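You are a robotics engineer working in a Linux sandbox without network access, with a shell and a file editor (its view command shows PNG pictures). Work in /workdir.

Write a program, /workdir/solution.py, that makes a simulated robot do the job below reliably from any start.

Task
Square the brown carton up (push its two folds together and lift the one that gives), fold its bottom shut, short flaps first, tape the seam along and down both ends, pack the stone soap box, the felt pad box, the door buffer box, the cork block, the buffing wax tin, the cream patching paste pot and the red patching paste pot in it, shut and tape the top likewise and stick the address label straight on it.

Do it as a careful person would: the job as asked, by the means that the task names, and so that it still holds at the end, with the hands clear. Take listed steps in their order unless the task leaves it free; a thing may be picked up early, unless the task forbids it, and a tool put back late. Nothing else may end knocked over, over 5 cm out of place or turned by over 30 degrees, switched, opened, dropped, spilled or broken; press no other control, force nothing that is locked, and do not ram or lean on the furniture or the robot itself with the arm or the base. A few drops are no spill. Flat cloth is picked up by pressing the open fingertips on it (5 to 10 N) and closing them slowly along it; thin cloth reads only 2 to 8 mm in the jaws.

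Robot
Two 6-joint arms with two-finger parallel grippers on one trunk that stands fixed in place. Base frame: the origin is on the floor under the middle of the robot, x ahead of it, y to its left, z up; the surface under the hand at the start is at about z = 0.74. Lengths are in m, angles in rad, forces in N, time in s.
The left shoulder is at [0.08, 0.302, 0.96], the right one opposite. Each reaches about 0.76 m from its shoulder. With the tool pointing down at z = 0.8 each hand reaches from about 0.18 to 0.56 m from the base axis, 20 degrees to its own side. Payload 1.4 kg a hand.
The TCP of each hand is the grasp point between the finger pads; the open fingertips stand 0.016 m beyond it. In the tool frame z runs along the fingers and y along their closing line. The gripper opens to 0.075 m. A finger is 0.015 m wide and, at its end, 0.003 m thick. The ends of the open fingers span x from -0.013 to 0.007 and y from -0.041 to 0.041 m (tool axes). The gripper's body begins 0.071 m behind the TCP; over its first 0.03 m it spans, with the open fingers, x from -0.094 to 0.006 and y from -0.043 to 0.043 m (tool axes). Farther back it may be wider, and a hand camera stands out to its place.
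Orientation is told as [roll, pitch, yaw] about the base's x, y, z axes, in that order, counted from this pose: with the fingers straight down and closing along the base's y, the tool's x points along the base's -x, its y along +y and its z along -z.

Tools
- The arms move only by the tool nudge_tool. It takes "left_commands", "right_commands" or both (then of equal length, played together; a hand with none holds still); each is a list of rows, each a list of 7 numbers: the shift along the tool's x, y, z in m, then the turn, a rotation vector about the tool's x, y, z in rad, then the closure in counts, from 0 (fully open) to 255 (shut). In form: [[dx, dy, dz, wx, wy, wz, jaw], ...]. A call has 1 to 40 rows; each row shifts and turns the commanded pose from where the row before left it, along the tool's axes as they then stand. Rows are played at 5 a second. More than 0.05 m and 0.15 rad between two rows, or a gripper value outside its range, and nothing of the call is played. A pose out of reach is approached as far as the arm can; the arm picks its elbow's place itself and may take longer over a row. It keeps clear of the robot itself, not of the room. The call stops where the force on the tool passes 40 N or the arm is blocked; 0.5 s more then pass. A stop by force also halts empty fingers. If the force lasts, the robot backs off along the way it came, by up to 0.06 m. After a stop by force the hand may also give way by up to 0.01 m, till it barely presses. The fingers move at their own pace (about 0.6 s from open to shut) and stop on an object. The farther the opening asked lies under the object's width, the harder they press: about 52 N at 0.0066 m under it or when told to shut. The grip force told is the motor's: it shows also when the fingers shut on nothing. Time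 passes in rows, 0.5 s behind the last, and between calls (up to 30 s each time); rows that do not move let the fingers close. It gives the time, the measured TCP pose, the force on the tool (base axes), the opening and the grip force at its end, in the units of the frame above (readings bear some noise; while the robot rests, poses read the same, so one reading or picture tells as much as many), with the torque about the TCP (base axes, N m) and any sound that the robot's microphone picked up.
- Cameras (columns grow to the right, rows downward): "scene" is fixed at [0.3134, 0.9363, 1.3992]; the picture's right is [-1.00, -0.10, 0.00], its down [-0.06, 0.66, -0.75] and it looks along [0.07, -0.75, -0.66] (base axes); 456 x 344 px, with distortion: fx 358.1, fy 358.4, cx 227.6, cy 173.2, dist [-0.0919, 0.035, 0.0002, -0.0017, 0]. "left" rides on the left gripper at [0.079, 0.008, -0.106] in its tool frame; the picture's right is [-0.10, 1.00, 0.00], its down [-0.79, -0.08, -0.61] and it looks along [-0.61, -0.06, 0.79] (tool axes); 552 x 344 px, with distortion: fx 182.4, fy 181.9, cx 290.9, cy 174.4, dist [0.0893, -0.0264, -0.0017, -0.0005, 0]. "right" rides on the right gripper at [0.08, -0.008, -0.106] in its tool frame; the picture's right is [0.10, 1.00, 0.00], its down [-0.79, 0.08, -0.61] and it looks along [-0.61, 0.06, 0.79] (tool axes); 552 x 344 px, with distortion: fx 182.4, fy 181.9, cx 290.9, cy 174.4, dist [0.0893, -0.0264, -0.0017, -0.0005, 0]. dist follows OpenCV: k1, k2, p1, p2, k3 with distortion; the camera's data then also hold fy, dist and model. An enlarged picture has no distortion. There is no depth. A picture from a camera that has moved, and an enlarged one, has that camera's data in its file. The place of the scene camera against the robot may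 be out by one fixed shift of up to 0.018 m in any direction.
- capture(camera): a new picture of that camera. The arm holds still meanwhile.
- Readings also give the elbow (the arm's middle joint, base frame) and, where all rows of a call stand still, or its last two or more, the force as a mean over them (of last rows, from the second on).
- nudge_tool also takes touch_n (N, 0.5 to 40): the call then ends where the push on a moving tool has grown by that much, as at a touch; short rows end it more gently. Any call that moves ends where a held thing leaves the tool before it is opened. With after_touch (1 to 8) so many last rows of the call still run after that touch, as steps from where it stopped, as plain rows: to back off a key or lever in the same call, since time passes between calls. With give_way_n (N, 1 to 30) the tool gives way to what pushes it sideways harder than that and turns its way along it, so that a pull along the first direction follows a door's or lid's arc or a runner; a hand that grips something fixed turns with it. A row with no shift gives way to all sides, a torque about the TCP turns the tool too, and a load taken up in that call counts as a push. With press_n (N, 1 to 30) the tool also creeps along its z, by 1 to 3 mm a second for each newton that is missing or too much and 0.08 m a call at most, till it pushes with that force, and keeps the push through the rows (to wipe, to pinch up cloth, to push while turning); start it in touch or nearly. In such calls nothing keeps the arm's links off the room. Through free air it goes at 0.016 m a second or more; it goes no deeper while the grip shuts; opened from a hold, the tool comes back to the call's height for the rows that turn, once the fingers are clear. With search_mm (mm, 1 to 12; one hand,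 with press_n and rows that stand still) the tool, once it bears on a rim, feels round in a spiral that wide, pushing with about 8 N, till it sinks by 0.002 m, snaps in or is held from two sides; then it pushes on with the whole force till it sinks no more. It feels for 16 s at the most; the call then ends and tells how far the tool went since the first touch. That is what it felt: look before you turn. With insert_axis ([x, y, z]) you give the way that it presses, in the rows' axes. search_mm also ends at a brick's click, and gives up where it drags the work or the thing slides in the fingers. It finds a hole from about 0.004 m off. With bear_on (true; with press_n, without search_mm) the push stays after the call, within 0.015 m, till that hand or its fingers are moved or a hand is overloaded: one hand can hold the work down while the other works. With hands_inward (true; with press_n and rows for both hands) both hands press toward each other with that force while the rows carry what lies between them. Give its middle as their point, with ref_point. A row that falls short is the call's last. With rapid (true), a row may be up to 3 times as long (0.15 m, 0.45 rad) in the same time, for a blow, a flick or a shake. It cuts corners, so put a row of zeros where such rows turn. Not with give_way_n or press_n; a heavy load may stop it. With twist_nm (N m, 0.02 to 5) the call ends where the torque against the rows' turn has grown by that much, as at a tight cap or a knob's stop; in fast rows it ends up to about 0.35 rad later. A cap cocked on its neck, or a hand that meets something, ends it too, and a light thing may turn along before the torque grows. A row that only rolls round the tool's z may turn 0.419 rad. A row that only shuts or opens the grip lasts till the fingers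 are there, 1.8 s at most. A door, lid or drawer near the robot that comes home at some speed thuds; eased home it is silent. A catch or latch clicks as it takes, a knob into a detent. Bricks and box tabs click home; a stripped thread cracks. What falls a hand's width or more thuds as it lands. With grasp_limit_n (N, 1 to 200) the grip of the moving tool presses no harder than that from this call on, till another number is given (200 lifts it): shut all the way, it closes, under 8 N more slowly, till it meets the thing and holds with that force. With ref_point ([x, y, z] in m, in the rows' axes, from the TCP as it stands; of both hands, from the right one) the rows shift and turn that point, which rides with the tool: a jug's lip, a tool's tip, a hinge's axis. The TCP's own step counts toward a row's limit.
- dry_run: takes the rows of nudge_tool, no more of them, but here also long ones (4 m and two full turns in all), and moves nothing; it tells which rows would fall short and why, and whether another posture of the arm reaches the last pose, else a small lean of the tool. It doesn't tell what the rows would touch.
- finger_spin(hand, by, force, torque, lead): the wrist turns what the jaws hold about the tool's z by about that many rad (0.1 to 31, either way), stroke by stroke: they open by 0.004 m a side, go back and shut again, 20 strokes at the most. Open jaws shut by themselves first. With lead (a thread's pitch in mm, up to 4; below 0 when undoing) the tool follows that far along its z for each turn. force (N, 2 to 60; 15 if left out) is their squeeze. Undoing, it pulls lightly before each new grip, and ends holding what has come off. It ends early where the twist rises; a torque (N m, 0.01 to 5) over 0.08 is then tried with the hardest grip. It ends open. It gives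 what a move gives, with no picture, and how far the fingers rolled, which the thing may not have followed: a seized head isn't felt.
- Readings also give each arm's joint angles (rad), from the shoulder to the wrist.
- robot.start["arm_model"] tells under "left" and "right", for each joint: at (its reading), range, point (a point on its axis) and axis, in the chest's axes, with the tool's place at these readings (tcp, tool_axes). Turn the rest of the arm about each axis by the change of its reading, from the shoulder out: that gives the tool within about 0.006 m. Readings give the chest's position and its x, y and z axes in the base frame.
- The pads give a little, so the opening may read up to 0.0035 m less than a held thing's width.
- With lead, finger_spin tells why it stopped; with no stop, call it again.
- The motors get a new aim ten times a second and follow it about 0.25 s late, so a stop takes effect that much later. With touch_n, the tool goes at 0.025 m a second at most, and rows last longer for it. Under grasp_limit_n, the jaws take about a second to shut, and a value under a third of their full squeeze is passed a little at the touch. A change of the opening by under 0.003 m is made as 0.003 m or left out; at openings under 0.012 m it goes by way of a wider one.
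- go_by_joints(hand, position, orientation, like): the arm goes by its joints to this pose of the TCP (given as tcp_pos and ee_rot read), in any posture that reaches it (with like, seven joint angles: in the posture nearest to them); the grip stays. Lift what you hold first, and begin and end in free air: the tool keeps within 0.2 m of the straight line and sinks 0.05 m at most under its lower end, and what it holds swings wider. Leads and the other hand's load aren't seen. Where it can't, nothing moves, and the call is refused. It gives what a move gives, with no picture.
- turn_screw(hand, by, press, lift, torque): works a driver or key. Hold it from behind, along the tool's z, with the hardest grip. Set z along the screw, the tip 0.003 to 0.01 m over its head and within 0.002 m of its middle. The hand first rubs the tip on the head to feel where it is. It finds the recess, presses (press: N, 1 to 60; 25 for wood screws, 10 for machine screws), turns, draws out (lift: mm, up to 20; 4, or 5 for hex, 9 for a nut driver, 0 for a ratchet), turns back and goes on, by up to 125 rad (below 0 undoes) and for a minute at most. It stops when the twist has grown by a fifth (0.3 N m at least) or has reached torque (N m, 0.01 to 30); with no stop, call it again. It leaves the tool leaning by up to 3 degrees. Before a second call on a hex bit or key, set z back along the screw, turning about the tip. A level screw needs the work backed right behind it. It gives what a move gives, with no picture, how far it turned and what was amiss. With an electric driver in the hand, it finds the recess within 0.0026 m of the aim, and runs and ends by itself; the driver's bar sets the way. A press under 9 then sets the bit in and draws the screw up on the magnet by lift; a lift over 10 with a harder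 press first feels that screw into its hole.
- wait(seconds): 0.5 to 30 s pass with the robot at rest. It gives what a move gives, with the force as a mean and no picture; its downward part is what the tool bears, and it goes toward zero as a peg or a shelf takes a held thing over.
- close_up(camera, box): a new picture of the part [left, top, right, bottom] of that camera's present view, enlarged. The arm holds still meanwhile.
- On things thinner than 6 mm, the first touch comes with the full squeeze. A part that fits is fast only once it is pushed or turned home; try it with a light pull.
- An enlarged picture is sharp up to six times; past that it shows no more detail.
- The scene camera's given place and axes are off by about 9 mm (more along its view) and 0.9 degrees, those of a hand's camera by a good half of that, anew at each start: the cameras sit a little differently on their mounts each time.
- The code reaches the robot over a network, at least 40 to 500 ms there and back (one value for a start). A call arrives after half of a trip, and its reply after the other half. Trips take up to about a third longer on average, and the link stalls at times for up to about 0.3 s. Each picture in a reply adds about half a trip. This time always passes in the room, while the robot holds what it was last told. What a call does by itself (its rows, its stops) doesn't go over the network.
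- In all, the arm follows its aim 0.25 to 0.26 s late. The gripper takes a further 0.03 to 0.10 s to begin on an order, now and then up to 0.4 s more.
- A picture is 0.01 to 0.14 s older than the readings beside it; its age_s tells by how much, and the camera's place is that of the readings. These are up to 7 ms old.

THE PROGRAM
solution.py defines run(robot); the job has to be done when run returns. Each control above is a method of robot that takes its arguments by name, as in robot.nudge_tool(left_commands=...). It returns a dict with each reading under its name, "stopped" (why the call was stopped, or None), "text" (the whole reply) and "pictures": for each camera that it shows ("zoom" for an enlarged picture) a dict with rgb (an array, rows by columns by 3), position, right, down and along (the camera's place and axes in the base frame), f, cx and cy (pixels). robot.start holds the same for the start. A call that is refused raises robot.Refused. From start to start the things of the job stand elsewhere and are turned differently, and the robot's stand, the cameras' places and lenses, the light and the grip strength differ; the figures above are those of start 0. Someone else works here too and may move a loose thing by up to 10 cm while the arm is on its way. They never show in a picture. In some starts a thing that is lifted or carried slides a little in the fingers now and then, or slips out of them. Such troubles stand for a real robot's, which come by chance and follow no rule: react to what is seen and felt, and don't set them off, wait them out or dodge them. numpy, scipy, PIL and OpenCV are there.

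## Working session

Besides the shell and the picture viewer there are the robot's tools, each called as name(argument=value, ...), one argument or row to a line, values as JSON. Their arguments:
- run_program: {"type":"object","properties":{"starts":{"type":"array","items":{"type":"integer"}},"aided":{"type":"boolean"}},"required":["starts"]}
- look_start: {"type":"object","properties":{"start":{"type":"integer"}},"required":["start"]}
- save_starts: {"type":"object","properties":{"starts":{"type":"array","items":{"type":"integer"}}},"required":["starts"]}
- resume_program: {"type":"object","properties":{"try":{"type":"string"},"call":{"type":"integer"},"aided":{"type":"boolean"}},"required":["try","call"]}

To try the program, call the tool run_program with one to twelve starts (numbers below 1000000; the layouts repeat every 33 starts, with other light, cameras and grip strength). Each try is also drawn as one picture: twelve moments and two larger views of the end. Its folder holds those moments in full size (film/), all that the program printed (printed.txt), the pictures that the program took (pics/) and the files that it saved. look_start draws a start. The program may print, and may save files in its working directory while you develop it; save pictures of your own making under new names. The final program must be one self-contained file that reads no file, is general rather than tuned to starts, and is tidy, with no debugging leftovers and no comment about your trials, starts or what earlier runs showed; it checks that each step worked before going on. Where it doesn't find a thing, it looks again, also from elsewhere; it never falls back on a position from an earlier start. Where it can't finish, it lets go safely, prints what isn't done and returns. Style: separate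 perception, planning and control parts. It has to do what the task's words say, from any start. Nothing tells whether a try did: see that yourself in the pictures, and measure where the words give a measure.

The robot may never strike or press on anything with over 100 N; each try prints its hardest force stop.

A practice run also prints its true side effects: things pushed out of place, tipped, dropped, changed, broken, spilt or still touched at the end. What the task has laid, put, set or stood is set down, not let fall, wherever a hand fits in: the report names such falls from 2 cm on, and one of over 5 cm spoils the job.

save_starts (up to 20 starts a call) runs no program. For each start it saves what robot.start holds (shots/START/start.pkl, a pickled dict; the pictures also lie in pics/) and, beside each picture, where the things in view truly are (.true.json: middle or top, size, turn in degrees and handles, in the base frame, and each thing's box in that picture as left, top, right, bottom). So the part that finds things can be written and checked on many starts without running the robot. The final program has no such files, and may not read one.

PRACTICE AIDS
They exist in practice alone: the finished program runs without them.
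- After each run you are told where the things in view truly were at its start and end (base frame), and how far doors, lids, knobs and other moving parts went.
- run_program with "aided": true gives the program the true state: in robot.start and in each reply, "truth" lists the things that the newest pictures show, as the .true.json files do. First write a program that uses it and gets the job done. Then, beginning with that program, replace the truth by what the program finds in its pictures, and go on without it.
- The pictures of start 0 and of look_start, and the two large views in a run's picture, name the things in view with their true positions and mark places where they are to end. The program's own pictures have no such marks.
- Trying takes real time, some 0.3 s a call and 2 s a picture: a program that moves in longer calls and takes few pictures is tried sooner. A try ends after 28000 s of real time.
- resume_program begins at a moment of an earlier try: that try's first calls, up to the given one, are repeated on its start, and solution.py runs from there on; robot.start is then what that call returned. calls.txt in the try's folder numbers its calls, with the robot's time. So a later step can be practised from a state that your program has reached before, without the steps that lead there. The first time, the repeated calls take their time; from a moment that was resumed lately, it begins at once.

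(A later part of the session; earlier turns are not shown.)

```bash
cd /workdir; cat src/20_control.py src/50_planning.py
```

```text
# ======================================================================================================================
# Control
# ======================================================================================================================

FRICTION_LAG = rad([0.25, 0.8, 0.75, 0.6, 0.62, 0.55])      # how far each motor trails its aim
MOTOR_STIFFNESS = np.array([80, 80, 80, 10, 10, 10.0])      # N m / rad
FULL_GRIP = 200


class Trouble(Exception):
    """A step that didn't work and couldn't be put right."""


class View:
    """One picture with its camera's lens and place."""

    def __init__(self, picture, camera):
        self.camera = camera
        self.rgb = np.ascontiguousarray(picture['rgb'])
        self.position = np.array(picture['position'], float)
        u, _, v = np.linalg.svd(np.array([picture['right'], picture['down'], picture['along']], float).T)
        self.axes = u @ v
        self.lens = np.array([[picture['f'], 0, picture['cx']], [0, picture.get('fy', picture['f']), picture['cy']],
                              [0, 0, 1.0]])
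        self.distortion = np.array(picture.get('dist', np.zeros(5)), float)
        self.joints = self.loads = self.opening = self.tool = None

    def pixels(self, local):
        depth = np.maximum(local[..., 2], 1e-4)
        x, y = local[..., 0] / depth, local[..., 1] / depth
        r2 = np.minimum(x * x + y * y, 3.6)
        k1, k2, p1, p2, k3 = self.distortion
        gain = 1 + r2 * (k1 + r2 * (k2 + r2 * k3))
        u = x * gain + 2 * p1 * x * y + p2 * (r2 + 2 * x * x)
        v = y * gain + p1 * (r2 + 2 * y * y) + 2 * p2 * x * y
        return np.stack([self.lens[0, 0] * u + self.lens[0, 2], self.lens[1, 1] * v + self.lens[1, 2]], -1)

    def project(self, points):
        return self.pixels((np.asarray(points, float) - self.position) @ self.axes)

    def local_rays(self, pixels):
        pixels = np.asarray(pixels, float).reshape(-1, 1, 2)
        flat = cv2.undistortPointsIter(pixels, self.lens, self.distortion, None, None, (3, 30, 1e-8)).reshape(-1, 2)
        return np.column_stack([flat, np.ones(len(flat))])

    def on_level(self, pixels, z):
        rays = self.local_rays(pixels) @ self.axes.T
        return self.position + rays * ((z - self.position[2]) / rays[:, 2])[:, None]

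    def sample(self, points, image=None, smooth=cv2.INTER_LINEAR):
        """The picture (or an image of its size) at a 2-D array of points of the room; zero outside the view."""
        pixels = self.project(points).astype(np.float32)
        pixels[(points - self.position) @ self.axes[:, 2] < 0.01] = -10
        return cv2.remap(self.rgb if image is None else image, pixels[..., 0], pixels[..., 1], smooth)


class Arm:
    """One arm: how its readings differ from the truth, and what it was last told."""

    def __init__(self, hand, start):
        self.hand = hand
        self.offset = np.zeros(6)
        self.give = rad([0.0, 0.02, 0.17, 0.08, 0.0, 0.12])
        self.play = np.zeros(6)
        self.aim = self.read_pose(start)
        camera = View(start['pictures'][hand], hand)
        self.mount = self.aim[1].T @ (camera.position - self.aim[0]), self.aim[1].T @ camera.axes
        self.goal = self.aim
        self.lag, self.trim = np.zeros(6), np.zeros(6)
        self.opening = OPEN
        self.push, self.push_point = ZERO, TIP
        self.carried = []

    def read_pose(self, reply):
        axes = Rotation.from_euler('xyz', reply[self.hand + '_ee_rot']).as_matrix() @ DOWN
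        return np.array(reply[self.hand + '_tcp_pos'], float), axes

    def read_joints(self, reply):
        return (solve_arm(self.hand, self.read_pose(reply))[0] + np.delete(reply[self.hand + '_joint angles'], 2)) / 2

    def loads(self):
        return [(self.push, self.push_point)] + self.carried

    def bending(self, q, loads):
        """True joint angles less the read ones, and the torque that the loads ask of the motors."""
        weight, exerted = joint_torques(self.hand, q, loads)
        moment = weight - exerted
        return self.offset + self.give * moment + self.play * np.tanh(moment / 0.05), exerted

    def true_pose(self, q, loads):
        return chain(self.hand, q + self.bending(q, loads)[0])[2]

    def place_camera(self, view):
        view.tool = position, axes = self.true_pose(view.joints, view.loads)
        view.position, view.axes = position + axes @ self.mount[0], axes @ self.mount[1]

    def row_to(self, pose):
        """The nudge_tool row that brings the tool to a true pose, allowing for sag, friction and the loads."""
        q = solve_arm(self.hand, pose)[0]
        self.lag = np.clip(self.lag + (q - solve_arm(self.hand, self.goal)[0]) / 0.003, -1, 1)
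        bending, exerted = self.bending(q, self.loads())
        aim = q - bending + self.lag * FRICTION_LAG + self.trim + exerted / MOTOR_STIFFNESS
        position, axes = chain(self.hand, np.clip(aim, LIMITS[:, 0] + 0.015, LIMITS[:, 1] - 0.015))[2]
        shift, turn = self.aim[1].T @ (position - self.aim[0]), rotvec(self.aim[1].T @ axes)
        part = min(1.0, 0.0495 / (norm(shift) + 1e-9), 0.149 / (norm(turn) + 1e-9))
        shift, turn = shift * part, turn * part
        self.aim = self.aim[0] + self.aim[1] @ shift, self.aim[1] @ turned(turn)
        self.goal = pose
        return [*map(float, shift), *map(float, turn), int(np.clip(round(255 * (1 - self.opening / OPEN)), 0, 255))]


def swing_poses(hand, start, goal, step, turn):
    """Through free air: the TCP goes straight while the wrist turns the way that its joints allow."""
    first, last = solve_arm(hand, start)[0], solve_arm(hand, goal)[0]

    def at(part):
        by_joints = chain(hand, first + (last - first) * part)[2]
        straight = start[0] + (goal[0] - start[0]) * part
        for blend in (1.0, 0.66, 0.33):
            found = by_joints[0] + (straight - by_joints[0]) * blend, by_joints[1]
            if reach_margin(hand, found) > 0.04:
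                return found
        return by_joints

    marks = [start] + [at(part) for part in np.linspace(0, 1, 13)[1:-1]] + [goal]
    cost = np.cumsum([0] + [max(norm(b[0] - a[0]) / step, angle_between(a[1], b[1]) / turn, 1e-6)
                            for a, b in zip(marks, marks[1:])])
    rows = int(np.ceil(cost[-1]))
    places = np.interp(np.arange(1, rows + 1) / rows * cost[-1], cost, np.arange(len(marks)))
    lower = np.minimum(places.astype(int), len(marks) - 2)
    return [between(marks[i], marks[i + 1], place - i) for i, place in zip(lower, places)]


class Path:
    """A way for one hand, row by row; each row is (pose, opening, push)."""

    def __init__(self, arm):
        self.hand = arm.hand
        self.pose, self.opening, self.push = arm.goal, arm.opening, arm.push
        self.rows = []

    def through(self, poses, opening=None, push=None):
        """Rows at these poses, over which the push changes evenly; a new opening is asked for at once."""
        first = self.push
        self.opening = self.opening if opening is None else opening
        self.push = first if push is None else np.asarray(push, float)
        for i, pose in enumerate(poses):
            self.rows.append((pose, self.opening, first + (self.push - first) * (i + 1) / len(poses)))
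        self.pose = poses[-1]
        return self

    def line(self, pose, step=0.03, turn=0.11, rows=1, **changes):
        pose = np.asarray(pose[0], float), pose[1]
        rows = max(rows, int(np.ceil(norm(pose[0] - self.pose[0]) / step)),
                   int(np.ceil(angle_between(pose[1], self.pose[1]) / turn)))
        return self.through([between(self.pose, pose, (i + 1) / rows) for i in range(rows)], **changes)

    def by(self, shift, **options):
        return self.line(shifted(self.pose, shift), **options)

    def hold(self, rows=1, **changes):
        return self.through([self.pose] * rows, **changes)

    def swing(self, pose, step=0.04, **changes):
        return self.through(swing_poses(self.hand, self.pose, (np.asarray(pose[0], float), pose[1]), step, 0.135), **changes)


class Rig:
    """The robot, spoken to in true poses."""

    def __init__(self, robot):
        self.robot = robot
        self.reply = robot.start
        self.arms = {hand: Arm(hand, robot.start) for hand in HANDS}
        self.lenses = {camera: View(picture, camera) for camera, picture in robot.start['pictures'].items()}
        self.stop = None

    def call(self, tool, **arguments):
        reply = getattr(self.robot, tool)(**arguments)
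        if 'left_tcp_pos' in reply:
            self.reply = reply
        return reply

    def pose(self, hand):
        arm = self.arms[hand]
        return arm.true_pose(arm.read_joints(self.reply), arm.loads())

    def tip(self, hand):
        position, axes = self.pose(hand)
        return position + axes @ TIP

    def miss(self, hand):
        """Where the fingertips are, less where they are meant to be."""
        goal = self.arms[hand].goal
        return self.tip(hand) - goal[0] - goal[1] @ TIP

    def width(self, hand):
        return self.reply[hand + '_gripper_width']

    def path(self, hand):
        return Path(self.arms[hand])

    def play(self, *paths, **options):
        """Play the paths together. Returns False where they were cut short, with the reason in self.stop."""
        self.stop = None
        length = max(len(path.rows) for path in paths) + 1
        calls = int(np.ceil(length / 40))
        for rows in np.array_split(np.arange(length), calls):
            commands = {}
            for path in paths:
                arm = self.arms[path.hand]
                commands[path.hand + '_commands'] = out = []
                for i in rows:
                    pose, arm.opening, arm.push = path.rows[min(i, len(path.rows) - 1)]
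                    out.append(arm.row_to(pose))
            reply = self.call('nudge_tool', **commands, **options)
            short = [text for key, text in reply.items() if 'out of reach' in key]
            if reply['stopped'] or short:
                self.stop = reply['stopped'] or 'out of reach: ' + str(short[0])
                for path in paths:
                    self.start_afresh(path.hand)
                return False
        return True

    def start_afresh(self, hand):
        """After a call that was cut short, the robot's aim is where the hand stands."""
        arm = self.arms[hand]
        arm.aim, arm.push = arm.read_pose(self.reply), ZERO
        arm.lag, arm.trim = np.zeros(6), np.zeros(6)
        arm.goal = self.pose(hand)

    def settle(self, *hands, tolerance=0.002, tries=2):
        """In free air: correct what is left between the pose asked for and the pose read."""
        for _ in range(tries):
            off = [hand for hand in hands if norm(self.miss(hand)) > tolerance]
            if not off:
                return
            for hand in off:
                arm = self.arms[hand]
                error = solve_arm(hand, arm.goal)[0] - solve_arm(hand, self.pose(hand))[0]
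                large = np.abs(error) > 0.002
                arm.trim = arm.trim + np.where(large & (np.sign(error) * arm.lag > 0.9), 0.8 * error, 0)
                arm.lag = np.where(large, np.sign(error), arm.lag)
            self.play(*[self.path(hand).hold() for hand in off])

    def wait(self, seconds):
        self.call('wait', seconds=seconds)

    def look(self, camera, box=None):
        """A new picture, or an enlarged part [left, top, right, bottom] of the camera's view."""
        if box is None:
            view = View(self.call('capture', camera=camera)['pictures'][camera], camera)
        else:
            view = View(self.call('close_up', camera=camera, box=[int(v) for v in box])['pictures']['zoom'], camera)
        if camera in HANDS:
            arm = self.arms[camera]
            view.joints, view.loads, view.opening = arm.read_joints(self.reply), arm.loads(), self.width(camera)
            arm.place_camera(view)
        return view


# ======================================================================================================================
# Planning
# ======================================================================================================================

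# Postures for the first look round, (x, y, z, pitch, roll, spin) for the left and the right hand.
SURVEY = [
    ((0.36, 0.33, 0.98, 20, 0, 0), (0.36, -0.33, 0.98, 20, 0, 0)),
    ((0.42, 0.13, 0.89, 21, 7, 61), (0.35, -0.28, 0.93, 34, -7, 105)),
    ((0.35, 0.47, 1.0, 26, -8, 129), (0.36, -0.09, 0.9, 26, 3, 117)),
    ((0.44, 0.36, 0.93, 51, -18, 70), (0.45, -0.05, 0.89, 9, -5, 138)),
    ((0.43, 0.44, 0.97, 1, 23, -1), (0.47, 0.01, 0.99, 27, 23, 94)),
    ((0.35, 0.35, 0.96, 11, 42, -56), (0.41, -0.04, 0.92, 14, 30, 107)),
    ((0.49, 0.49, 1.02, 24, -3, -75), (0.52, 0.0, 0.9, 22, 2, 129)),
    ((0.33, 0.33, 0.95, 16, -25, -84), (0.33, -0.04, 0.95, 37, -5, 110)),
    ((0.4, -0.04, 0.98, 13, -23, 16), (0.37, -0.49, 0.99, 15, 9, 33)),
    ((0.33, 0.08, 0.99, 44, 14, -100), (0.42, -0.38, 1.02, 18, 26, -83)),
    ((0.38, 0.09, 0.93, 8, -23, -123), (0.43, -0.47, 0.92, 27, 24, -132)),
    ((0.48, -0.1, 0.99, 18, -36, -143), (0.39, -0.43, 0.92, 44, 12, -124)),
]
REST = {hand: (np.array([0.36, 0.33 * SIDE[hand], 1.03]), facing(0, 35)) for hand in HANDS}
FOLD_OPENING, STRADDLE = 0.022, 0.06
FOLD_HEIGHT = CARD + END_WALL * sind(2)
OVERBEND = 138


def easiest(hand, ways, enough=0.15):
    """The first of these ways (lists of poses) that the arm follows with ease, or else the one it follows best."""
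    best, most = None, -np.inf
    for way in ways:
        margin = min(reach_margin(hand, pose) for pose in way)
        if margin > most:
            best, most = way, margin
        if margin > enough:
            break
    return best


def clearance(hand, pose, hull, blocks):
    middles, radii = arm_balls(hand, pose, hull)
    return min([(middles[:, 2] - BENCH - radii).min()] + [(block.distances(middles) - radii).min() for block in blocks])


def within_reach(hand, pose):
    """This pose, or one near it with the joints inside their ranges."""
    return chain(hand, np.clip(solve_arm(hand, pose)[0], LIMITS[:, 0] + 0.12, LIMITS[:, 1] - 0.12))[2]


def clear_way(hand, start, goal, hull, blocks):
    """Poses to swing through, the goal last, so that the arm and what it holds pass the blocks."""
    wanted = min(0.02, clearance(hand, start, hull, blocks), clearance(hand, goal, hull, blocks)) - 0.003
    homeward = unit(at_height(shoulder_of(hand) - (start[0] + goal[0]) / 2, 0))
    detours = [Z * up + homeward * back + cross(Z, homeward) * side for up in (0, 0.04, 0.08, 0.13, 0.2, 0.27)
               for back in (0, 0.05, 0.11) for side in (0, 0.08, -0.08)]
    best, most = None, -np.inf
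    for detour in sorted(detours, key=norm):
        lifted = [within_reach(hand, shifted(end, detour)) for end in (start, goal)]
        for way in ([lifted[0], goal], [lifted[1], goal], [*lifted, goal]) if detour.any() else ([goal],):
            room = np.inf
            for pose in (pose for a, b in zip([start] + way, way) for pose in swing_poses(hand, a, b, 0.025, 0.135)):
                room = min(room, clearance(hand, pose, hull, blocks))
                if room <= most:
                    break
            if room > most:
                best, most = way, room
            if most >= wanted:
                return best
    return best


def backed(pose, by):
    return pose[0] - pose[1][:, 2] * by, pose[1]


def drag_way(hand, start, end):
    """Shut fingertips on the flat carton, from one place of it to another."""
    along = 0.06 if hand == 'left' else -0.17
    places = [start.toward(end, part) for part in np.linspace(0, 1, 8)]
    return easiest(hand, ([with_point(place.at(along, 0, FLAT_TOP), facing(place.yaw, pitch, -roll * SIDE[hand]))
                           for place in places] for pitch in (0, -10, 10, 20, 30) for roll in (15, 25)))


def fold_way(flat, rise):
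    """The right hand's pose for each angle of the end walls: one fingertip at the right fold, one over the top."""
    def pose(angle, pitch):
        fold = flat.at(-FLAT_LEFT - END_WALL * cosd(angle), 0, BENCH + CARD + END_WALL * sind(angle) + rise)
        axes = facing(flat.yaw, np.interp(angle, [30, 100], [0, pitch]), np.interp(angle, [20, 70], [28, 14]))
        return with_point(fold - Z * np.interp(angle, [2, 30], [0, 0.002]), axes, TIP - Y * FOLD_OPENING / 2)

    pitches = (0, 10, 20, 30, 40)
    margins = [min(reach_margin('right', pose(angle, pitch)) for angle in (60, 90, 120, 145)) for pitch in pitches]
    pitch = pitches[int(np.argmax(np.minimum(margins, 0.2)))]
    return lambda angle: pose(angle, pitch)


def clamp_pose(hand, carton, point, pitch, slant):
    """Both open fingertips on an end wall. They point pitch degrees below its far side, slant off the wall's normal."""
    inward = -SIDE[hand] * carton.left
    ahead = carton.far * cosd(pitch) - Z * sind(pitch)
    axes = pointing(inward * cosd(slant) + ahead * sind(slant), inward * sind(slant) - ahead * cosd(slant))
    return with_point(point - inward * (HALF_LENGTH + CARD / 2), axes, TIP + X * 0.006)


def roll_ways(start, end, low, high, grip, pitch=20):
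    """Both hands' ways to turn the carton a quarter turn, its top away from the robot, and carry it to a new place.

    Before the turn it spans low to high (far, up) from its walls' middle; grip is (far, up) from there too."""
    corners = np.array(list(itertools.product(*zip(low, high))))
    steps = [(0, 0, 0), (0, 0, 0.02)] + [(90 * part, part, 0.02) for part in np.linspace(0, 1, 13)[1:]] + [(90, 1, 0)]
    holds = []
    for angle, part, lift in steps:
        place = start.toward(end, part)
        turn = np.array([[cosd(angle), sind(angle)], [-sind(angle), cosd(angle)]])
        far, up = turn @ grip
        holds.append((place, place.at(0, far, BENCH + lift + up - (corners @ turn.T)[:, 1].min()), pitch + angle))
    slants = [(a, b) for a in (20, 25, 15, 30) for b in (20, 25, 15, 30)]
    return {hand: easiest(hand, ([clamp_pose(hand, *hold, a + (b - a) * i / (len(holds) - 1))
                                  for i, hold in enumerate(holds)] for a, b in slants)) for hand in HANDS}


def pinch_pose(hinge, yaw, tilt, rise):
    """The left hand, raised by rise degrees, on the edge of a long flap that points at the robot and tilt degrees up."""
    flap, back = (-heading(yaw) * cosd(angle) + Z * sind(angle) for angle in (tilt, rise))
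    left = heading(yaw + 90)
    return hinge + flap * (FLAP - 0.02) + left * 0.012, pointing(-back * cosd(40) - left * sind(40), left)


def stand_way(lying, end, height):
    """The left hand's way to stand the lying carton up by its upper long flap, whose hinge ends that high."""
    first = Place(lying.at(0, height - WALL / 2), lying.yaw)
    last = Place(end.at(0, -HALF_WIDTH - CARD / 2), end.yaw)
    way = []
    for tilt, rise, moved, turned_by, lift in ((0, 15, 0, 0, 0), (5, 15, 0, 0, 0), (16, 18, 0, 0, 0.002),
                                               (35, 37, 0.25, 0, 0.005), (55, 57, 0.6, 0, 0.01), (70, 72, 0.85, 0.3, 0.02),
                                               (85, 87, 1, 1, 0.015), (90, 92, 1, 1, 0.008), (90, 91, 1, 1, 0)):
        edge = Place(first.toward(last, moved).centre, first.toward(last, turned_by).yaw)
        hinge = edge.at(0, (2 * HALF_WIDTH + CARD / 2) * sind(tilt) - height * cosd(tilt),
                        BENCH + lift + height * sind(tilt) + (2 * HALF_WIDTH + CARD / 2) * cosd(tilt))
        way.append(pinch_pose(hinge, edge.yaw, tilt, rise))
    return way


def leaning(hand, pose_at, margin=0.1):
    """The pose with the least lean, from 0 to 60 degrees, that the arm reaches with ease."""
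    return easiest(hand, ([pose_at(lean)] for lean in range(0, 62, 2)), margin)[0]


def ramp_pose(hand, hinge, outward, angle, lift=0.0):
    """The shut fingers' sloping side on the edge of a flap that is folded in by that angle."""
    along = cross(Z, outward)
    along = along * np.sign(along @ (shoulder_of(hand) - hinge))
    edge = hinge + (Z * cosd(angle) - outward * sind(angle)) * FLAP
    point = edge + (outward * cosd(14) - Z * sind(14)) * 0.03 + Z * lift
    return leaning(hand, lambda lean: with_point(point, pointing(outward * tand(28) - along * tand(lean) - Z, outward),
                                                 TIP - X * 0.006))


def straddle_pose(hand, hinge, outward, far, inner, depth):
    """Open fingers across an end wall: the inner fingertip that far in from the hinge and that deep under it."""
    point = hinge - outward * (inner - STRADDLE / 2) - Z * depth - far * 0.015
    return leaning(hand, lambda lean: with_point(point, pointing(far * tand(lean) - Z, -far)), 0.08)


def handle_pose(gun, to_work):
    """The hand on the lying gun's handle: as it comes, or the other way round, as it has to be to work the gun."""
    grip = WORK_GRIP if to_work else CARRY_GRIP
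    return gun.at(HANDLE_LEFT, grip, HANDLE_HEIGHT), facing(gun.yaw + 180 * to_work)


def on_gun(left, far, to_work=True):
    """A point of the held gun's middle plane, in tool axes."""
    gun = Place(ZERO, 0)
    position, axes = handle_pose(gun, to_work)
    return axes.T @ (gun.at(left, far, GUN_HEIGHT) - position)


def roller_pose(carton, along, z, tilt):
    """The hand with the gun's roller over the seam, and the gun tilted from straight down toward the carton's left."""
    ahead = -Z * cosd(tilt) + carton.left * sind(tilt)
    return with_point(carton.at(along, 0, z), pointing(carton.far, ahead), on_gun(*ROLLER_AT))


def seam_pose(carton, along, z):
    """The left hand's open fingertips on both long flaps."""
    def pose(lean):
        return with_point(carton.at(along, 0, z), pointing(-Z - carton.left * tand(lean), carton.left))

    return easiest('left', ([pose(lean)] for lean in (30, 25, 20, 15, 10, 0)))[0]
```

```bash
cd /workdir; cat src/60_job.py; cat dev/dbg.py; cat solution.py
```

```text
# ======================================================================================================================
# The job
# ======================================================================================================================

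class Job:
    def __init__(self, robot):
        self.rig = Rig(robot)
        self.eyes = Eyes(self.rig)
        self.blocks, self.held = {}, {}

    def travel(self, hand, pose, opening=None):
        """A path through free air to this pose, round the things on the bench."""
        path = self.rig.path(hand)
        hull = hand_hull(max(path.opening, opening or 0))
        if hand in self.held:
            hull = np.vstack([hull, self.held[hand]])
        for via in clear_way(hand, path.pose, pose, hull, list(self.blocks.values())):
            path.swing(via, opening=opening, push=ZERO)
        return path

    def swing(self, opening=None, **poses):
        """Through free air to these poses."""
        return self.rig.play(*[self.rig.path(hand).swing(pose, opening=opening) for hand, pose in poses.items()])

    def survey(self):
        rig = self.rig
        calibration = Calibration(rig.arms)
        for poses in SURVEY + SURVEY[:1]:
            rig.play(*[rig.path(hand).swing((pose[:3], facing(0, *pose[3:]))).hold() for hand, pose in zip(HANDS, poses)])
            for hand in HANDS:
                calibration.add(rig.look(hand))
                if sum(mark[0] == hand for mark in calibration.marks) < 4:
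                    calibration.add_fingers(rig.look(hand, FINGER_BOX))
        if calibration.solve() > 0.0015:
            raise Trouble("the hand cameras' pictures of the bench don't agree")
        for hand in HANDS:
            rig.arms[hand].goal = rig.pose(hand)
        self.eyes.overview = calibration.views

    def drag_flat(self, start, end):
        rig = self.rig
        ways = {hand: drag_way(hand, start, end) for hand in HANDS}
        self.swing(0, **{hand: shifted(ways[hand][0], Z * 0.08) for hand in HANDS})
        paths = []
        for hand, way in ways.items():
            path = rig.path(hand).line(shifted(way[0], Z * 0.012)).line(way[0], rows=2).hold(2, push=-Z * 5)
            for pose in way[1:]:
                path.line(pose, rows=1 + int(norm(end.centre - start.centre) / 0.1))
            paths.append(path.hold().hold(push=ZERO).by(Z * 0.06))
        rig.play(*paths)

    def push_folds(self, flat, rise):
        """Push the folds together and lift the right one half way. Returns its poses by angle, or None if it didn't give."""
        rig = self.rig
        stop = with_point(flat.at(FLAT_LEFT + 0.008, 0, BENCH), facing(flat.yaw, 0, -35), TIP + Y * 0.003)
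        beside = shifted(fold_way(flat, -FOLD_HEIGHT)(2), -flat.left * 0.014)

        def span():
            return norm(rig.tip('left') - rig.tip('right'))

        rig.play(rig.path('left').swing(shifted(stop, Z * 0.04), opening=0).line(stop, rows=4).hold(2, push=-Z * 3),
                 rig.path('right').swing(shifted(beside, Z * 0.04), opening=FOLD_OPENING).line(beside, rows=4)
                 .hold(2, push=-Z * 5))
        at_fold = fold_way(Place(flat.at(0.012), flat.yaw), np.clip(rig.miss('right')[2], -0.006, 0.004) - 0.0015 + rise)
        rig.play(rig.path('right').hold(push=ZERO).line(shifted(at_fold(2), -flat.left * 0.024), rows=2)
                 .by(flat.left * 0.004, rows=2))
        rig.settle('right', tolerance=0.001)
        rig.play(rig.path('right').line(shifted(at_fold(2), flat.left * 0.014), rows=8))
        rig.play(rig.path('left').hold(3, push=-Z * 2 - flat.left * 7),
                 rig.path('right').line(at_fold(2), rows=3, push=flat.left * 7))
        flat_span, gave = span(), False
        if rig.miss('right') @ flat.left < 0.009:
            left, right = rig.path('left'), rig.path('right')
            for angle, squeeze in ((2, 14), (2, 21), (3, 28), (4, 30), (6, 30), (8, 28), (10, 24), (12, 20), (14, 17),
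                                   (17, 14), (21, 11), (25, 9), (30, 8), (35, 7), (40, 7), (45, 7)):
                left.hold(push=-Z * 2 - flat.left * squeeze)
                right.through([at_fold(angle)], push=flat.left * squeeze - Z * np.interp(angle, [10, 40], [0, 2]))
            rig.play(left, right)
            gave = 0.014 < flat_span - span() < 0.04
        if gave:
            return at_fold
        rig.play(rig.path('left').hold(8, push=ZERO).by(flat.left * 0.01 + Z * 0.04),
                 rig.path('right').line(shifted(at_fold(4), -flat.left * 0.005), rows=8, push=ZERO).by(-flat.left * 0.02)
                 .by(Z * 0.04))
        return None

    def raise_walls(self, flat, at_fold):
        """Go on from half way, and hold the walls past square until their creases have set."""
        rig = self.rig
        left, right = rig.path('left'), rig.path('right')
        for angle in range(50, 95, 5):
            squeeze = np.interp(angle, [45, 60, 90], [6, 4, 2.5])
            left.hold(push=-Z * 2 - flat.left * squeeze)
            right.through([at_fold(angle)], push=flat.left * squeeze - Z * np.interp(angle, [40, 80], [2, 6]))
        rig.play(left, right)
        rig.play(rig.path('left').by(flat.left * 0.015 + Z * 0.01, rows=3, push=ZERO).by(flat.left * 0.06 + Z * 0.14))
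        rig.play(rig.path('right').through([at_fold(angle) for angle in np.linspace(95, OVERBEND, 10)], push=-Z * 4))
        rig.wait(15)
        right = rig.path('right').through([at_fold(angle) for angle in np.linspace(OVERBEND, 100, 8)], push=-Z * 2)
        rig.play(right.hold(2, push=ZERO).by(Z * 0.03 - flat.left * 0.02, step=0.012).swing(REST['right']))

    def roll_over(self, start, end, low, high, grip):
        rig = self.rig
        ways = roll_ways(start, end, low, high, grip)
        outward = {hand: start.left * SIDE[hand] for hand in HANDS}
        self.swing(0.055, **{hand: shifted(ways[hand][0], outward[hand] * 0.05 + Z * 0.05) for hand in HANDS})
        rig.play(*[rig.path(hand).line(shifted(ways[hand][0], outward[hand] * 0.02)) for hand in HANDS])
        rig.settle(*HANDS)
        rig.play(*[rig.path(hand).line(ways[hand][0], rows=4).hold(4, push=-outward[hand] * 7) for hand in HANDS])
        paths = {hand: rig.path(hand) for hand in HANDS}
        for left, right in list(zip(ways['left'], ways['right']))[1:]:
            squeeze = unit(right[0] - left[0]) * 7
            paths['left'].through([between(paths['left'].pose, left, 0.5), left], push=squeeze)
            paths['right'].through([between(paths['right'].pose, right, 0.5), right], push=-squeeze)
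        for hand, path in paths.items():
            path.hold(2).hold(3, push=ZERO).by(end.left * SIDE[hand] * 0.03, rows=3).swing(REST[hand])
        rig.play(*paths.values())

    def stand_up(self, lying, end, height):
        """Take the lying carton by its upper long flap and stand it with that end up."""
        rig = self.rig
        way = stand_way(lying, end, height)
        self.blocks['carton'] = lying_block(lying)
        rig.play(self.travel('left', shifted(way[0], lying.left * 0.02 - lying.far * 0.06), 0.06)
                 .line(way[0], step=0.015)
                 .line(way[1], rows=3, opening=0.02).line(way[2], rows=4, opening=0), grasp_limit_n=30)
        path = rig.path('left')
        for pose in way[3:]:
            path.line(pose, step=0.02, turn=0.08)
        rig.play(path.hold(2, push=-Z * 2).hold(push=ZERO))
        rig.play(rig.path('left').hold(3, opening=0.04).line(backed(way[-1], 0.06), step=0.02), grasp_limit_n=FULL_GRIP)
        self.blocks['carton'] = standing_block(end, BENCH + height + FLAP)
        rig.play(self.travel('left', REST['left']))

    def bend_flap(self, hand, hinge, outward, angle, seconds):
        rig = self.rig
        path = self.travel(hand, ramp_pose(hand, hinge, outward, 0, 0.03), 0)
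        path.line(ramp_pose(hand, hinge, outward, 0), step=0.01).hold(push=-Z * 3)
        rig.play(path.through([ramp_pose(hand, hinge, outward, part) for part in np.linspace(0, angle, 14)[1:]]))
        rig.wait(seconds)
        path = rig.path(hand)
        path.line(ramp_pose(hand, hinge, outward, angle - 25), rows=3, push=ZERO)
        rig.play(path.line(ramp_pose(hand, hinge, outward, angle - 25, 0.05)))

    def crease_flap(self, hinge, outward, far):
        rig = self.rig

        def pose(inner, depth):
            return straddle_pose('right', hinge, outward, far, inner, depth)

        path = self.travel('right', pose(0.02, -0.1), STRADDLE).line(pose(0.02, -0.045))
        for inner, depth in ((0.027, -0.025), (0.038, -0.008), (0.048, 0.008), (0.052, 0.025)):
            path.line(pose(inner, depth), step=0.008, push=-Z * 4)
        rig.play(path)
        rig.play(rig.path('right').line(pose(STRADDLE / 2 + 0.012, 0.025), rows=4, opening=0.026, push=-Z * 3),
                 grasp_limit_n=30)
        rig.wait(18)
        rig.play(rig.path('right').line(pose(0.052, 0.025), rows=3, opening=STRADDLE, push=ZERO).line(pose(0.05, -0.1)),
                 grasp_limit_n=FULL_GRIP)

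    def take_gun(self, gun, to_work):
        rig = self.rig
        pose = handle_pose(gun, to_work)
        rig.play(rig.path('right').swing(shifted(pose, Z * 0.09), opening=0.065).line(shifted(pose, Z * 0.045)))
        rig.settle('right')
        rig.play(rig.path('right').line(pose, step=0.015).hold(3, opening=0))
        rig.arms['right'].carried = [(Z * GUN_WEIGHT, on_gun(-0.01, 0, to_work))]
        rig.play(rig.path('right').by(Z * 0.04, rows=5))

    def lay_gun(self, gun, to_work):
        rig = self.rig
        pose = handle_pose(gun, to_work)
        rig.play(rig.path('right').swing(shifted(pose, Z * 0.04)).line(pose, step=0.008))
        rig.arms['right'].carried = []
        rig.play(rig.path('right').hold(3).hold(3, opening=0.065).by(Z * 0.09))
import time,pickle,os,sys,json,traceback
import job
from job import *
np.set_printoptions(precision=4,suppress=True,linewidth=200)
_log=[None]
def log(*a):
    if _log[0] is None: _log[0]=open('log.txt','a')
    print(*a,file=_log[0],flush=True)
class D: n=0;T={};all=[];tag='';keep=True;verbose=False;split=0;strict=True;fix=(.009,.001,1.2)
_call=Rig.call;_look=Rig.look;_play=Rig.play
def note(r):
    for t in r.get('truth',[]):
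        t=dict(t)
        for k in ('centre','top'):
            if k in t: t[k]=(about_z(rad(D.fix[2]))@t[k]+[D.fix[0],D.fix[1],0]).round(4).tolist()
        if 'yaw' in t: t['yaw']+=D.fix[2]
        D.T[t['name'].replace('brown carton ','')]=dict(t,n=D.n)
    if 'truth' in r: D.all=r['truth']
def call(s,tool,**k):
    r=_call(s,tool,**k);D.n+=1;note(r);return r
def look(s,camera,box=None):
    v=_look(s,camera,box)
    if D.keep:
        os.makedirs('v',exist_ok=True);nm=f"v/{D.n:03d}_{camera[0]}{'z' if box is not None else ''}_{sys._getframe(1).f_code.co_name[:12]}"
        cv2.imwrite(nm+'.png',v.rgb[...,::-1]);pickle.dump((v,D.all),open(nm+'.pkl','wb'));v.name=nm
    return v
def play(s,*paths,**k):
    for p in paths:
        m=min(reach_margin(p.hand,r[0]) for r in p.rows)
        if m<0: log('  !! margin',p.hand,round(m,2),[np.degrees(solve_arm(p.hand,r[0])[0]).round() for r in p.rows if reach_margin(p.hand,r[0])==m][0])
        if m<-0.1 and D.strict: raise Exception('margin')
    fr=sys._getframe(1)
    n=max(len(p.rows) for p in paths)
    if D.split and n>D.split and fr.f_code.co_name!='swing':
        import copy
        for i in range(0,n,D.split):
            qs=[copy.copy(p) for p in paths]
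            for q in qs: q.rows=q.rows[i:i+D.split] or q.rows[-1:]
            ok=_play(s,*qs,**k)
            if not ok or i+D.split>=n: break
            show(s,f' .{i+D.split}',[p.hand for p in paths])
    else: ok=_play(s,*paths,**k)
    if not ok: log(f'  STOP #{D.n} {fr.f_code.co_name}:{fr.f_lineno}',s.stop[:150])
    if D.verbose: show(s,f'{fr.f_code.co_name}',[p.hand for p in paths],True)
    if not ok and D.strict and 'left the tool' not in s.stop and 'touch_n' not in k: s.look('scene');raise Exception('stop')
    return ok
Rig.call=call;Rig.look=look;Rig.play=play
def state():
    o=[]
    for k,t in D.T.items():
        if t['n']>=D.n and 'now' in t and abs(t['now'])>2.5 and 'wall' not in k: o.append(f"{''.join(w[0] for w in k.split())}={t['now']:.0f}")
    if any(k.endswith('wall') and t['n']>=D.n for k,t in D.T.items()): o.append(f'W={90-shear():.1f}')
    t=D.T.get('brown carton')
    if t and t['n']>=D.n: o.append(f"|{[round(x*1000) for x in t['centre']]} y{t['yaw']:.0f} t{t['tilt']}")
    return ' '.join(sorted(o))
def show(g,tag='',hands=HANDS,st=True):
    o=f"#{D.n} t={g.reply['clock']:.0f} {tag}"
    for h in hands:
        p,R=g.pose(h)
        o+=f" {h[0].upper()}{(p*1000).round().astype(int).tolist()} e{(g.miss(h)*1000).round().astype(int).tolist()} F{np.round(g.reply[h+'_wrist_force']).astype(int).tolist()} w{g.width(h)*1000:.0f}"
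    log((o+(' '+state() if st else '')).replace(', ',','))
def ckpt(obj,name):
    g=obj if isinstance(obj,Rig) else obj.rig
    rb,rp=g.robot,g.reply;g.robot=None;g.reply={k:v for k,v in rp.items() if k!='pictures'}
    pickle.dump((obj,D.n,D.T,D.all),open(f'ck_{name}.pkl','wb'));g.robot,g.reply=rb,rp
    log('CKPT',name,'call',D.n,'t',rp['clock'])
def restore(robot,path):
    obj,D.n,D.T,D.all=pickle.load(open('/workdir/runs/'+path,'rb'))
    (obj if isinstance(obj,Rig) else obj.rig).robot=robot
    if not isinstance(obj,Rig):
        for k in ('blocks','held'): obj.__dict__.setdefault(k,{})
    return obj
def shear():
    ws=[(v['n'],v['now'] if 'back' not in k else 180-v['now']) for k,v in D.T.items() if k.endswith('wall')]
    return 90-max(ws)[1]
def t_flat():
    t=D.T['brown carton'];return Place(t['centre'],t['yaw']+90)
def t_lying():
    t=D.T['brown carton'];p=Place(t['centre'],wrap(t['yaw']+90,180));return Place(p.at(-0.0765*sind(shear())),p.yaw)
def t_stand():
    t=D.T['brown carton'];sh=shear();a=wrap(t['yaw']+90,180);fr=np.array(t['centre']);i=np.array(D.T['inside']['top'])
    s=np.sign((i-fr)@heading(a));return Place(fr+s*0.0765*heading(a-sh),a-sh/2)
def t_gun():
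    t=D.T['red tape gun'];p=Place(t['centre'],t['yaw']);return Place(p.at(0.008,0.033),p.yaw)
def zoom(g,point,half,cam='scene'):
    v=g.lenses[cam] if cam=='scene' else g.look(cam)
    u=v.project(np.array(point,float));r=half*v.lens[0,0]/norm(point-v.position);H,W=v.rgb.shape[:2]
    return g.look(cam,[max(0,u[0]-r*1.3),max(0,u[1]-r),min(W,u[0]+r*1.3),min(H,u[1]+r)])
import sys; sys.path.insert(0,'/workdir/dev')
from dbg import *
def run(robot):
    j=restore(robot,'048_start9/ck_sq.pkl');g=rig=j.rig
    D.verbose=True
    j.stand_up(t_lying(),Place([.45,-0.02],30),0.1765);g.look('scene');show(g);ckpt(j,'t1')
    D.split=0
    if abs(shear())>6: return
    for s in (1,-1):
        c=t_stand();log(c.centre,c.yaw)
        H=c.at(s*HALF_LENGTH,0,RIM['bottom']-SHORT_DROP)
        j.bend_flap('right',H,c.left*s,72,.5)
        c=t_stand();H=c.at(s*HALF_LENGTH,0,RIM['bottom']-SHORT_DROP)
        j.crease_flap(H,c.left*s,c.far);zoom(g,c.at(0,0,.93),.2)
    j.swing(right=REST['right']);ckpt(j,'short')
    for s in (1,-1):
        c=t_stand();log(c.centre,c.yaw)
        j.bend_flap('left',c.at(0,s*HALF_WIDTH,RIM['bottom']),c.far*s,75,8);zoom(g,c.at(0,0,.93),.2)
    ckpt(j,'long')
```

View /workdir/start0/pics/000_scene.png

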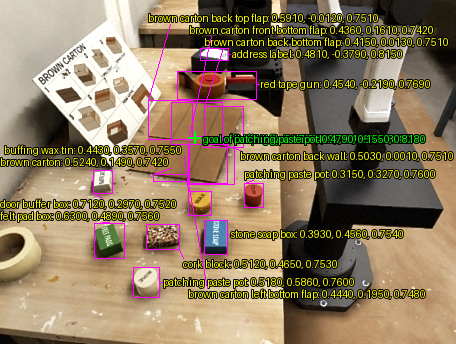

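```bash
cd /workdir; cat dev/lg.sh dev/mos.py dev/ov.py dev/lay.py dev/build.py; cat src/00_head.py src/40_eyes.py; ls runs/050_start9 runs/050_start9/v; ls shots | head -50
```

```text
#!/bin/bash
for d in /workdir/runs/${1}_*; do [ $(ls -d /workdir/runs/${1}_* | wc -l) -gt 1 ] && echo "== $d"
cut -c1-${3:-190} $d/log.txt | uniq | head -${2:-70}; tail -8 $d/printed.txt 2>/dev/null| cut -c1-200; done
import sys,glob,cv2,numpy as np,os
# usage: mos.py rundir cols scale idx...   (idx = prefix of picture file); hand pictures are turned upright
d=sys.argv[1];cols=int(sys.argv[2]);sc=float(sys.argv[3]);ims=[]
fs=[]
for a in sys.argv[4:]:
    if '-' in a and a.replace('-','').isdigit():
        lo,hi=map(int,a.split('-'))
        for i in range(lo,hi+1): fs+=sorted(glob.glob(f'{d}/pics/{i:03d}_*.png'))
    elif a.isdigit(): fs+=sorted(glob.glob(f'{d}/pics/{int(a):03d}_*.png'))
    else: fs+=sorted(glob.glob(f'{d}/{a}'))
for f in fs:
    im=cv2.imread(f)
    im=cv2.resize(im,None,fx=sc,fy=sc,interpolation=cv2.INTER_CUBIC if sc>1 else cv2.INTER_AREA)
    cv2.putText(im,os.path.basename(f)[:-4],(4,16),0,0.5,(255,0,255),1,cv2.LINE_AA);ims.append(im)
H=max(i.shape[0] for i in ims);W=max(i.shape[1] for i in ims)
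ims=[cv2.copyMakeBorder(i,0,H-i.shape[0],0,W-i.shape[1],0) for i in ims]
while len(ims)%cols: ims.append(np.zeros_like(ims[0]))
cv2.imwrite('/workdir/tmp/m.png',np.vstack([np.hstack(ims[i:i+cols]) for i in range(0,len(ims),cols)]))
from dbg import *
import glob
def draw(v,im,pts,col,closed=False):
    pts=np.array(pts,float)
    if closed: pts=np.vstack([pts,pts[:1]])
    P=np.vstack([np.linspace(a,b,12) for a,b in zip(pts,pts[1:])]) if len(pts)>1 else pts
    u=v.project(P)
    if len(u)==1: cv2.circle(im,tuple((u[0]*16).astype(int)),40,col,1,cv2.LINE_AA,4)
    else: cv2.polylines(im,[(u*16).astype(np.int32)],False,col,1,cv2.LINE_AA,4)
def views(run,pat='*'): return [pickle.load(open(f,'rb'))[0] for f in sorted(glob.glob(f'/workdir/runs/{run}/v/{pat}.pkl'))]
def save(ims,cols=3,sc=1,name='m'):
    H=max(i.shape[0] for i in ims);W=max(i.shape[1] for i in ims)
    ims=[cv2.copyMakeBorder(i,0,H-i.shape[0],0,W-i.shape[1],0) for i in ims]
    while len(ims)%cols: ims.append(np.zeros_like(ims[0]))
    m=np.vstack([np.hstack(ims[i:i+cols]) for i in range(0,len(ims),cols)])
    if sc!=1: m=cv2.resize(m,None,fx=sc,fy=sc,interpolation=cv2.INTER_AREA)
    cv2.imwrite(f'/workdir/tmp/{name}.png',m[...,::-1])
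from dbg import *
import glob
def layout(s):
    T={}
    for f in glob.glob(f'/workdir/shots/{s}/pics/*.true.json'):
        for t in json.load(open(f))['things']:
            k=t['name']
            if 'pot' in k: k+=str(t['centre'])
            T[k]=t
    i=T.get('brown carton inside')
    if i: a=i['yaw']+90;c=np.array(i['top'])+heading(a)*0.045
    elif 'brown carton' in T: i=T['brown carton'];a=i['yaw']+90;c=np.array(i['centre'])
    else: a=0;c=np.zeros(3)
    c[2]=BENCH
    return T,c,a
if __name__=='__main__':
  for s in range(33):
    T,c,a=layout(s);g=T.get('red tape gun');lb=T.get('address label');l=heading(a+90);f=heading(a)
    goods=[np.array(t['centre']) for k,t in T.items() if any(w in k for w in('box','pot','tin','cork'))]
    near=sorted(goods,key=lambda p:norm((p-c)[:2]))[:2]
    print(s,c[:2].round(2),int(a),'gun',g and np.round(g['centre'][:2],2),'lab',lb and (np.round(lb['centre'][:2],2),int(lb['yaw'])),'goods(f,l)',*[np.round([(p-c)@f,(p-c)@l],2) for p in near],len(goods))
import glob,sys
src=''.join(open(f).read() for f in sorted(glob.glob('/workdir/src/*.py')))
open('/workdir/dev/job.py','w').write(src.rstrip()+'\n')
if 'final' in sys.argv: open('/workdir/solution.py','w').write(src.rstrip()+'\n')
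"""Square a flat carton up, shut and tape its bottom, pack it, shut and tape its top and label it.

The file has five parts:
  geometry    small helpers, the arm's kinematics and the sizes of the things
  control     moving the two soft arms to true poses, and taking pictures
  perception  calibrating the arms on the bench's grain and finding the things in pictures
  planning    hand poses for each step and free places on the bench
  the job     the steps in their order, each checked before the next
"""
import itertools

import cv2
import numpy as np
from scipy.spatial.distance import cdist
from scipy.spatial.transform import Rotation

class Eyes:
    def __init__(self, rig):
        self.rig = rig


runs/050_start9:
calls.txt
ck_long.pkl
ck_short.pkl
ck_t1.pkl
film
film.png
log.txt
pics
printed.txt
solution.py
v

runs/050_start9/v:
066_s_run.pkl
066_s_run.png
074_sz_zoom.pkl
074_sz_zoom.png
082_sz_zoom.pkl
082_sz_zoom.png
087_sz_zoom.pkl
087_sz_zoom.png
092_sz_zoom.pkl
092_sz_zoom.png
0
1
10
11
12
13
14
15
16
17
18
19
2
20
21
22
23
24
25
26
27
28
29
3
30
31
32
4
5
6
7
8
9
```

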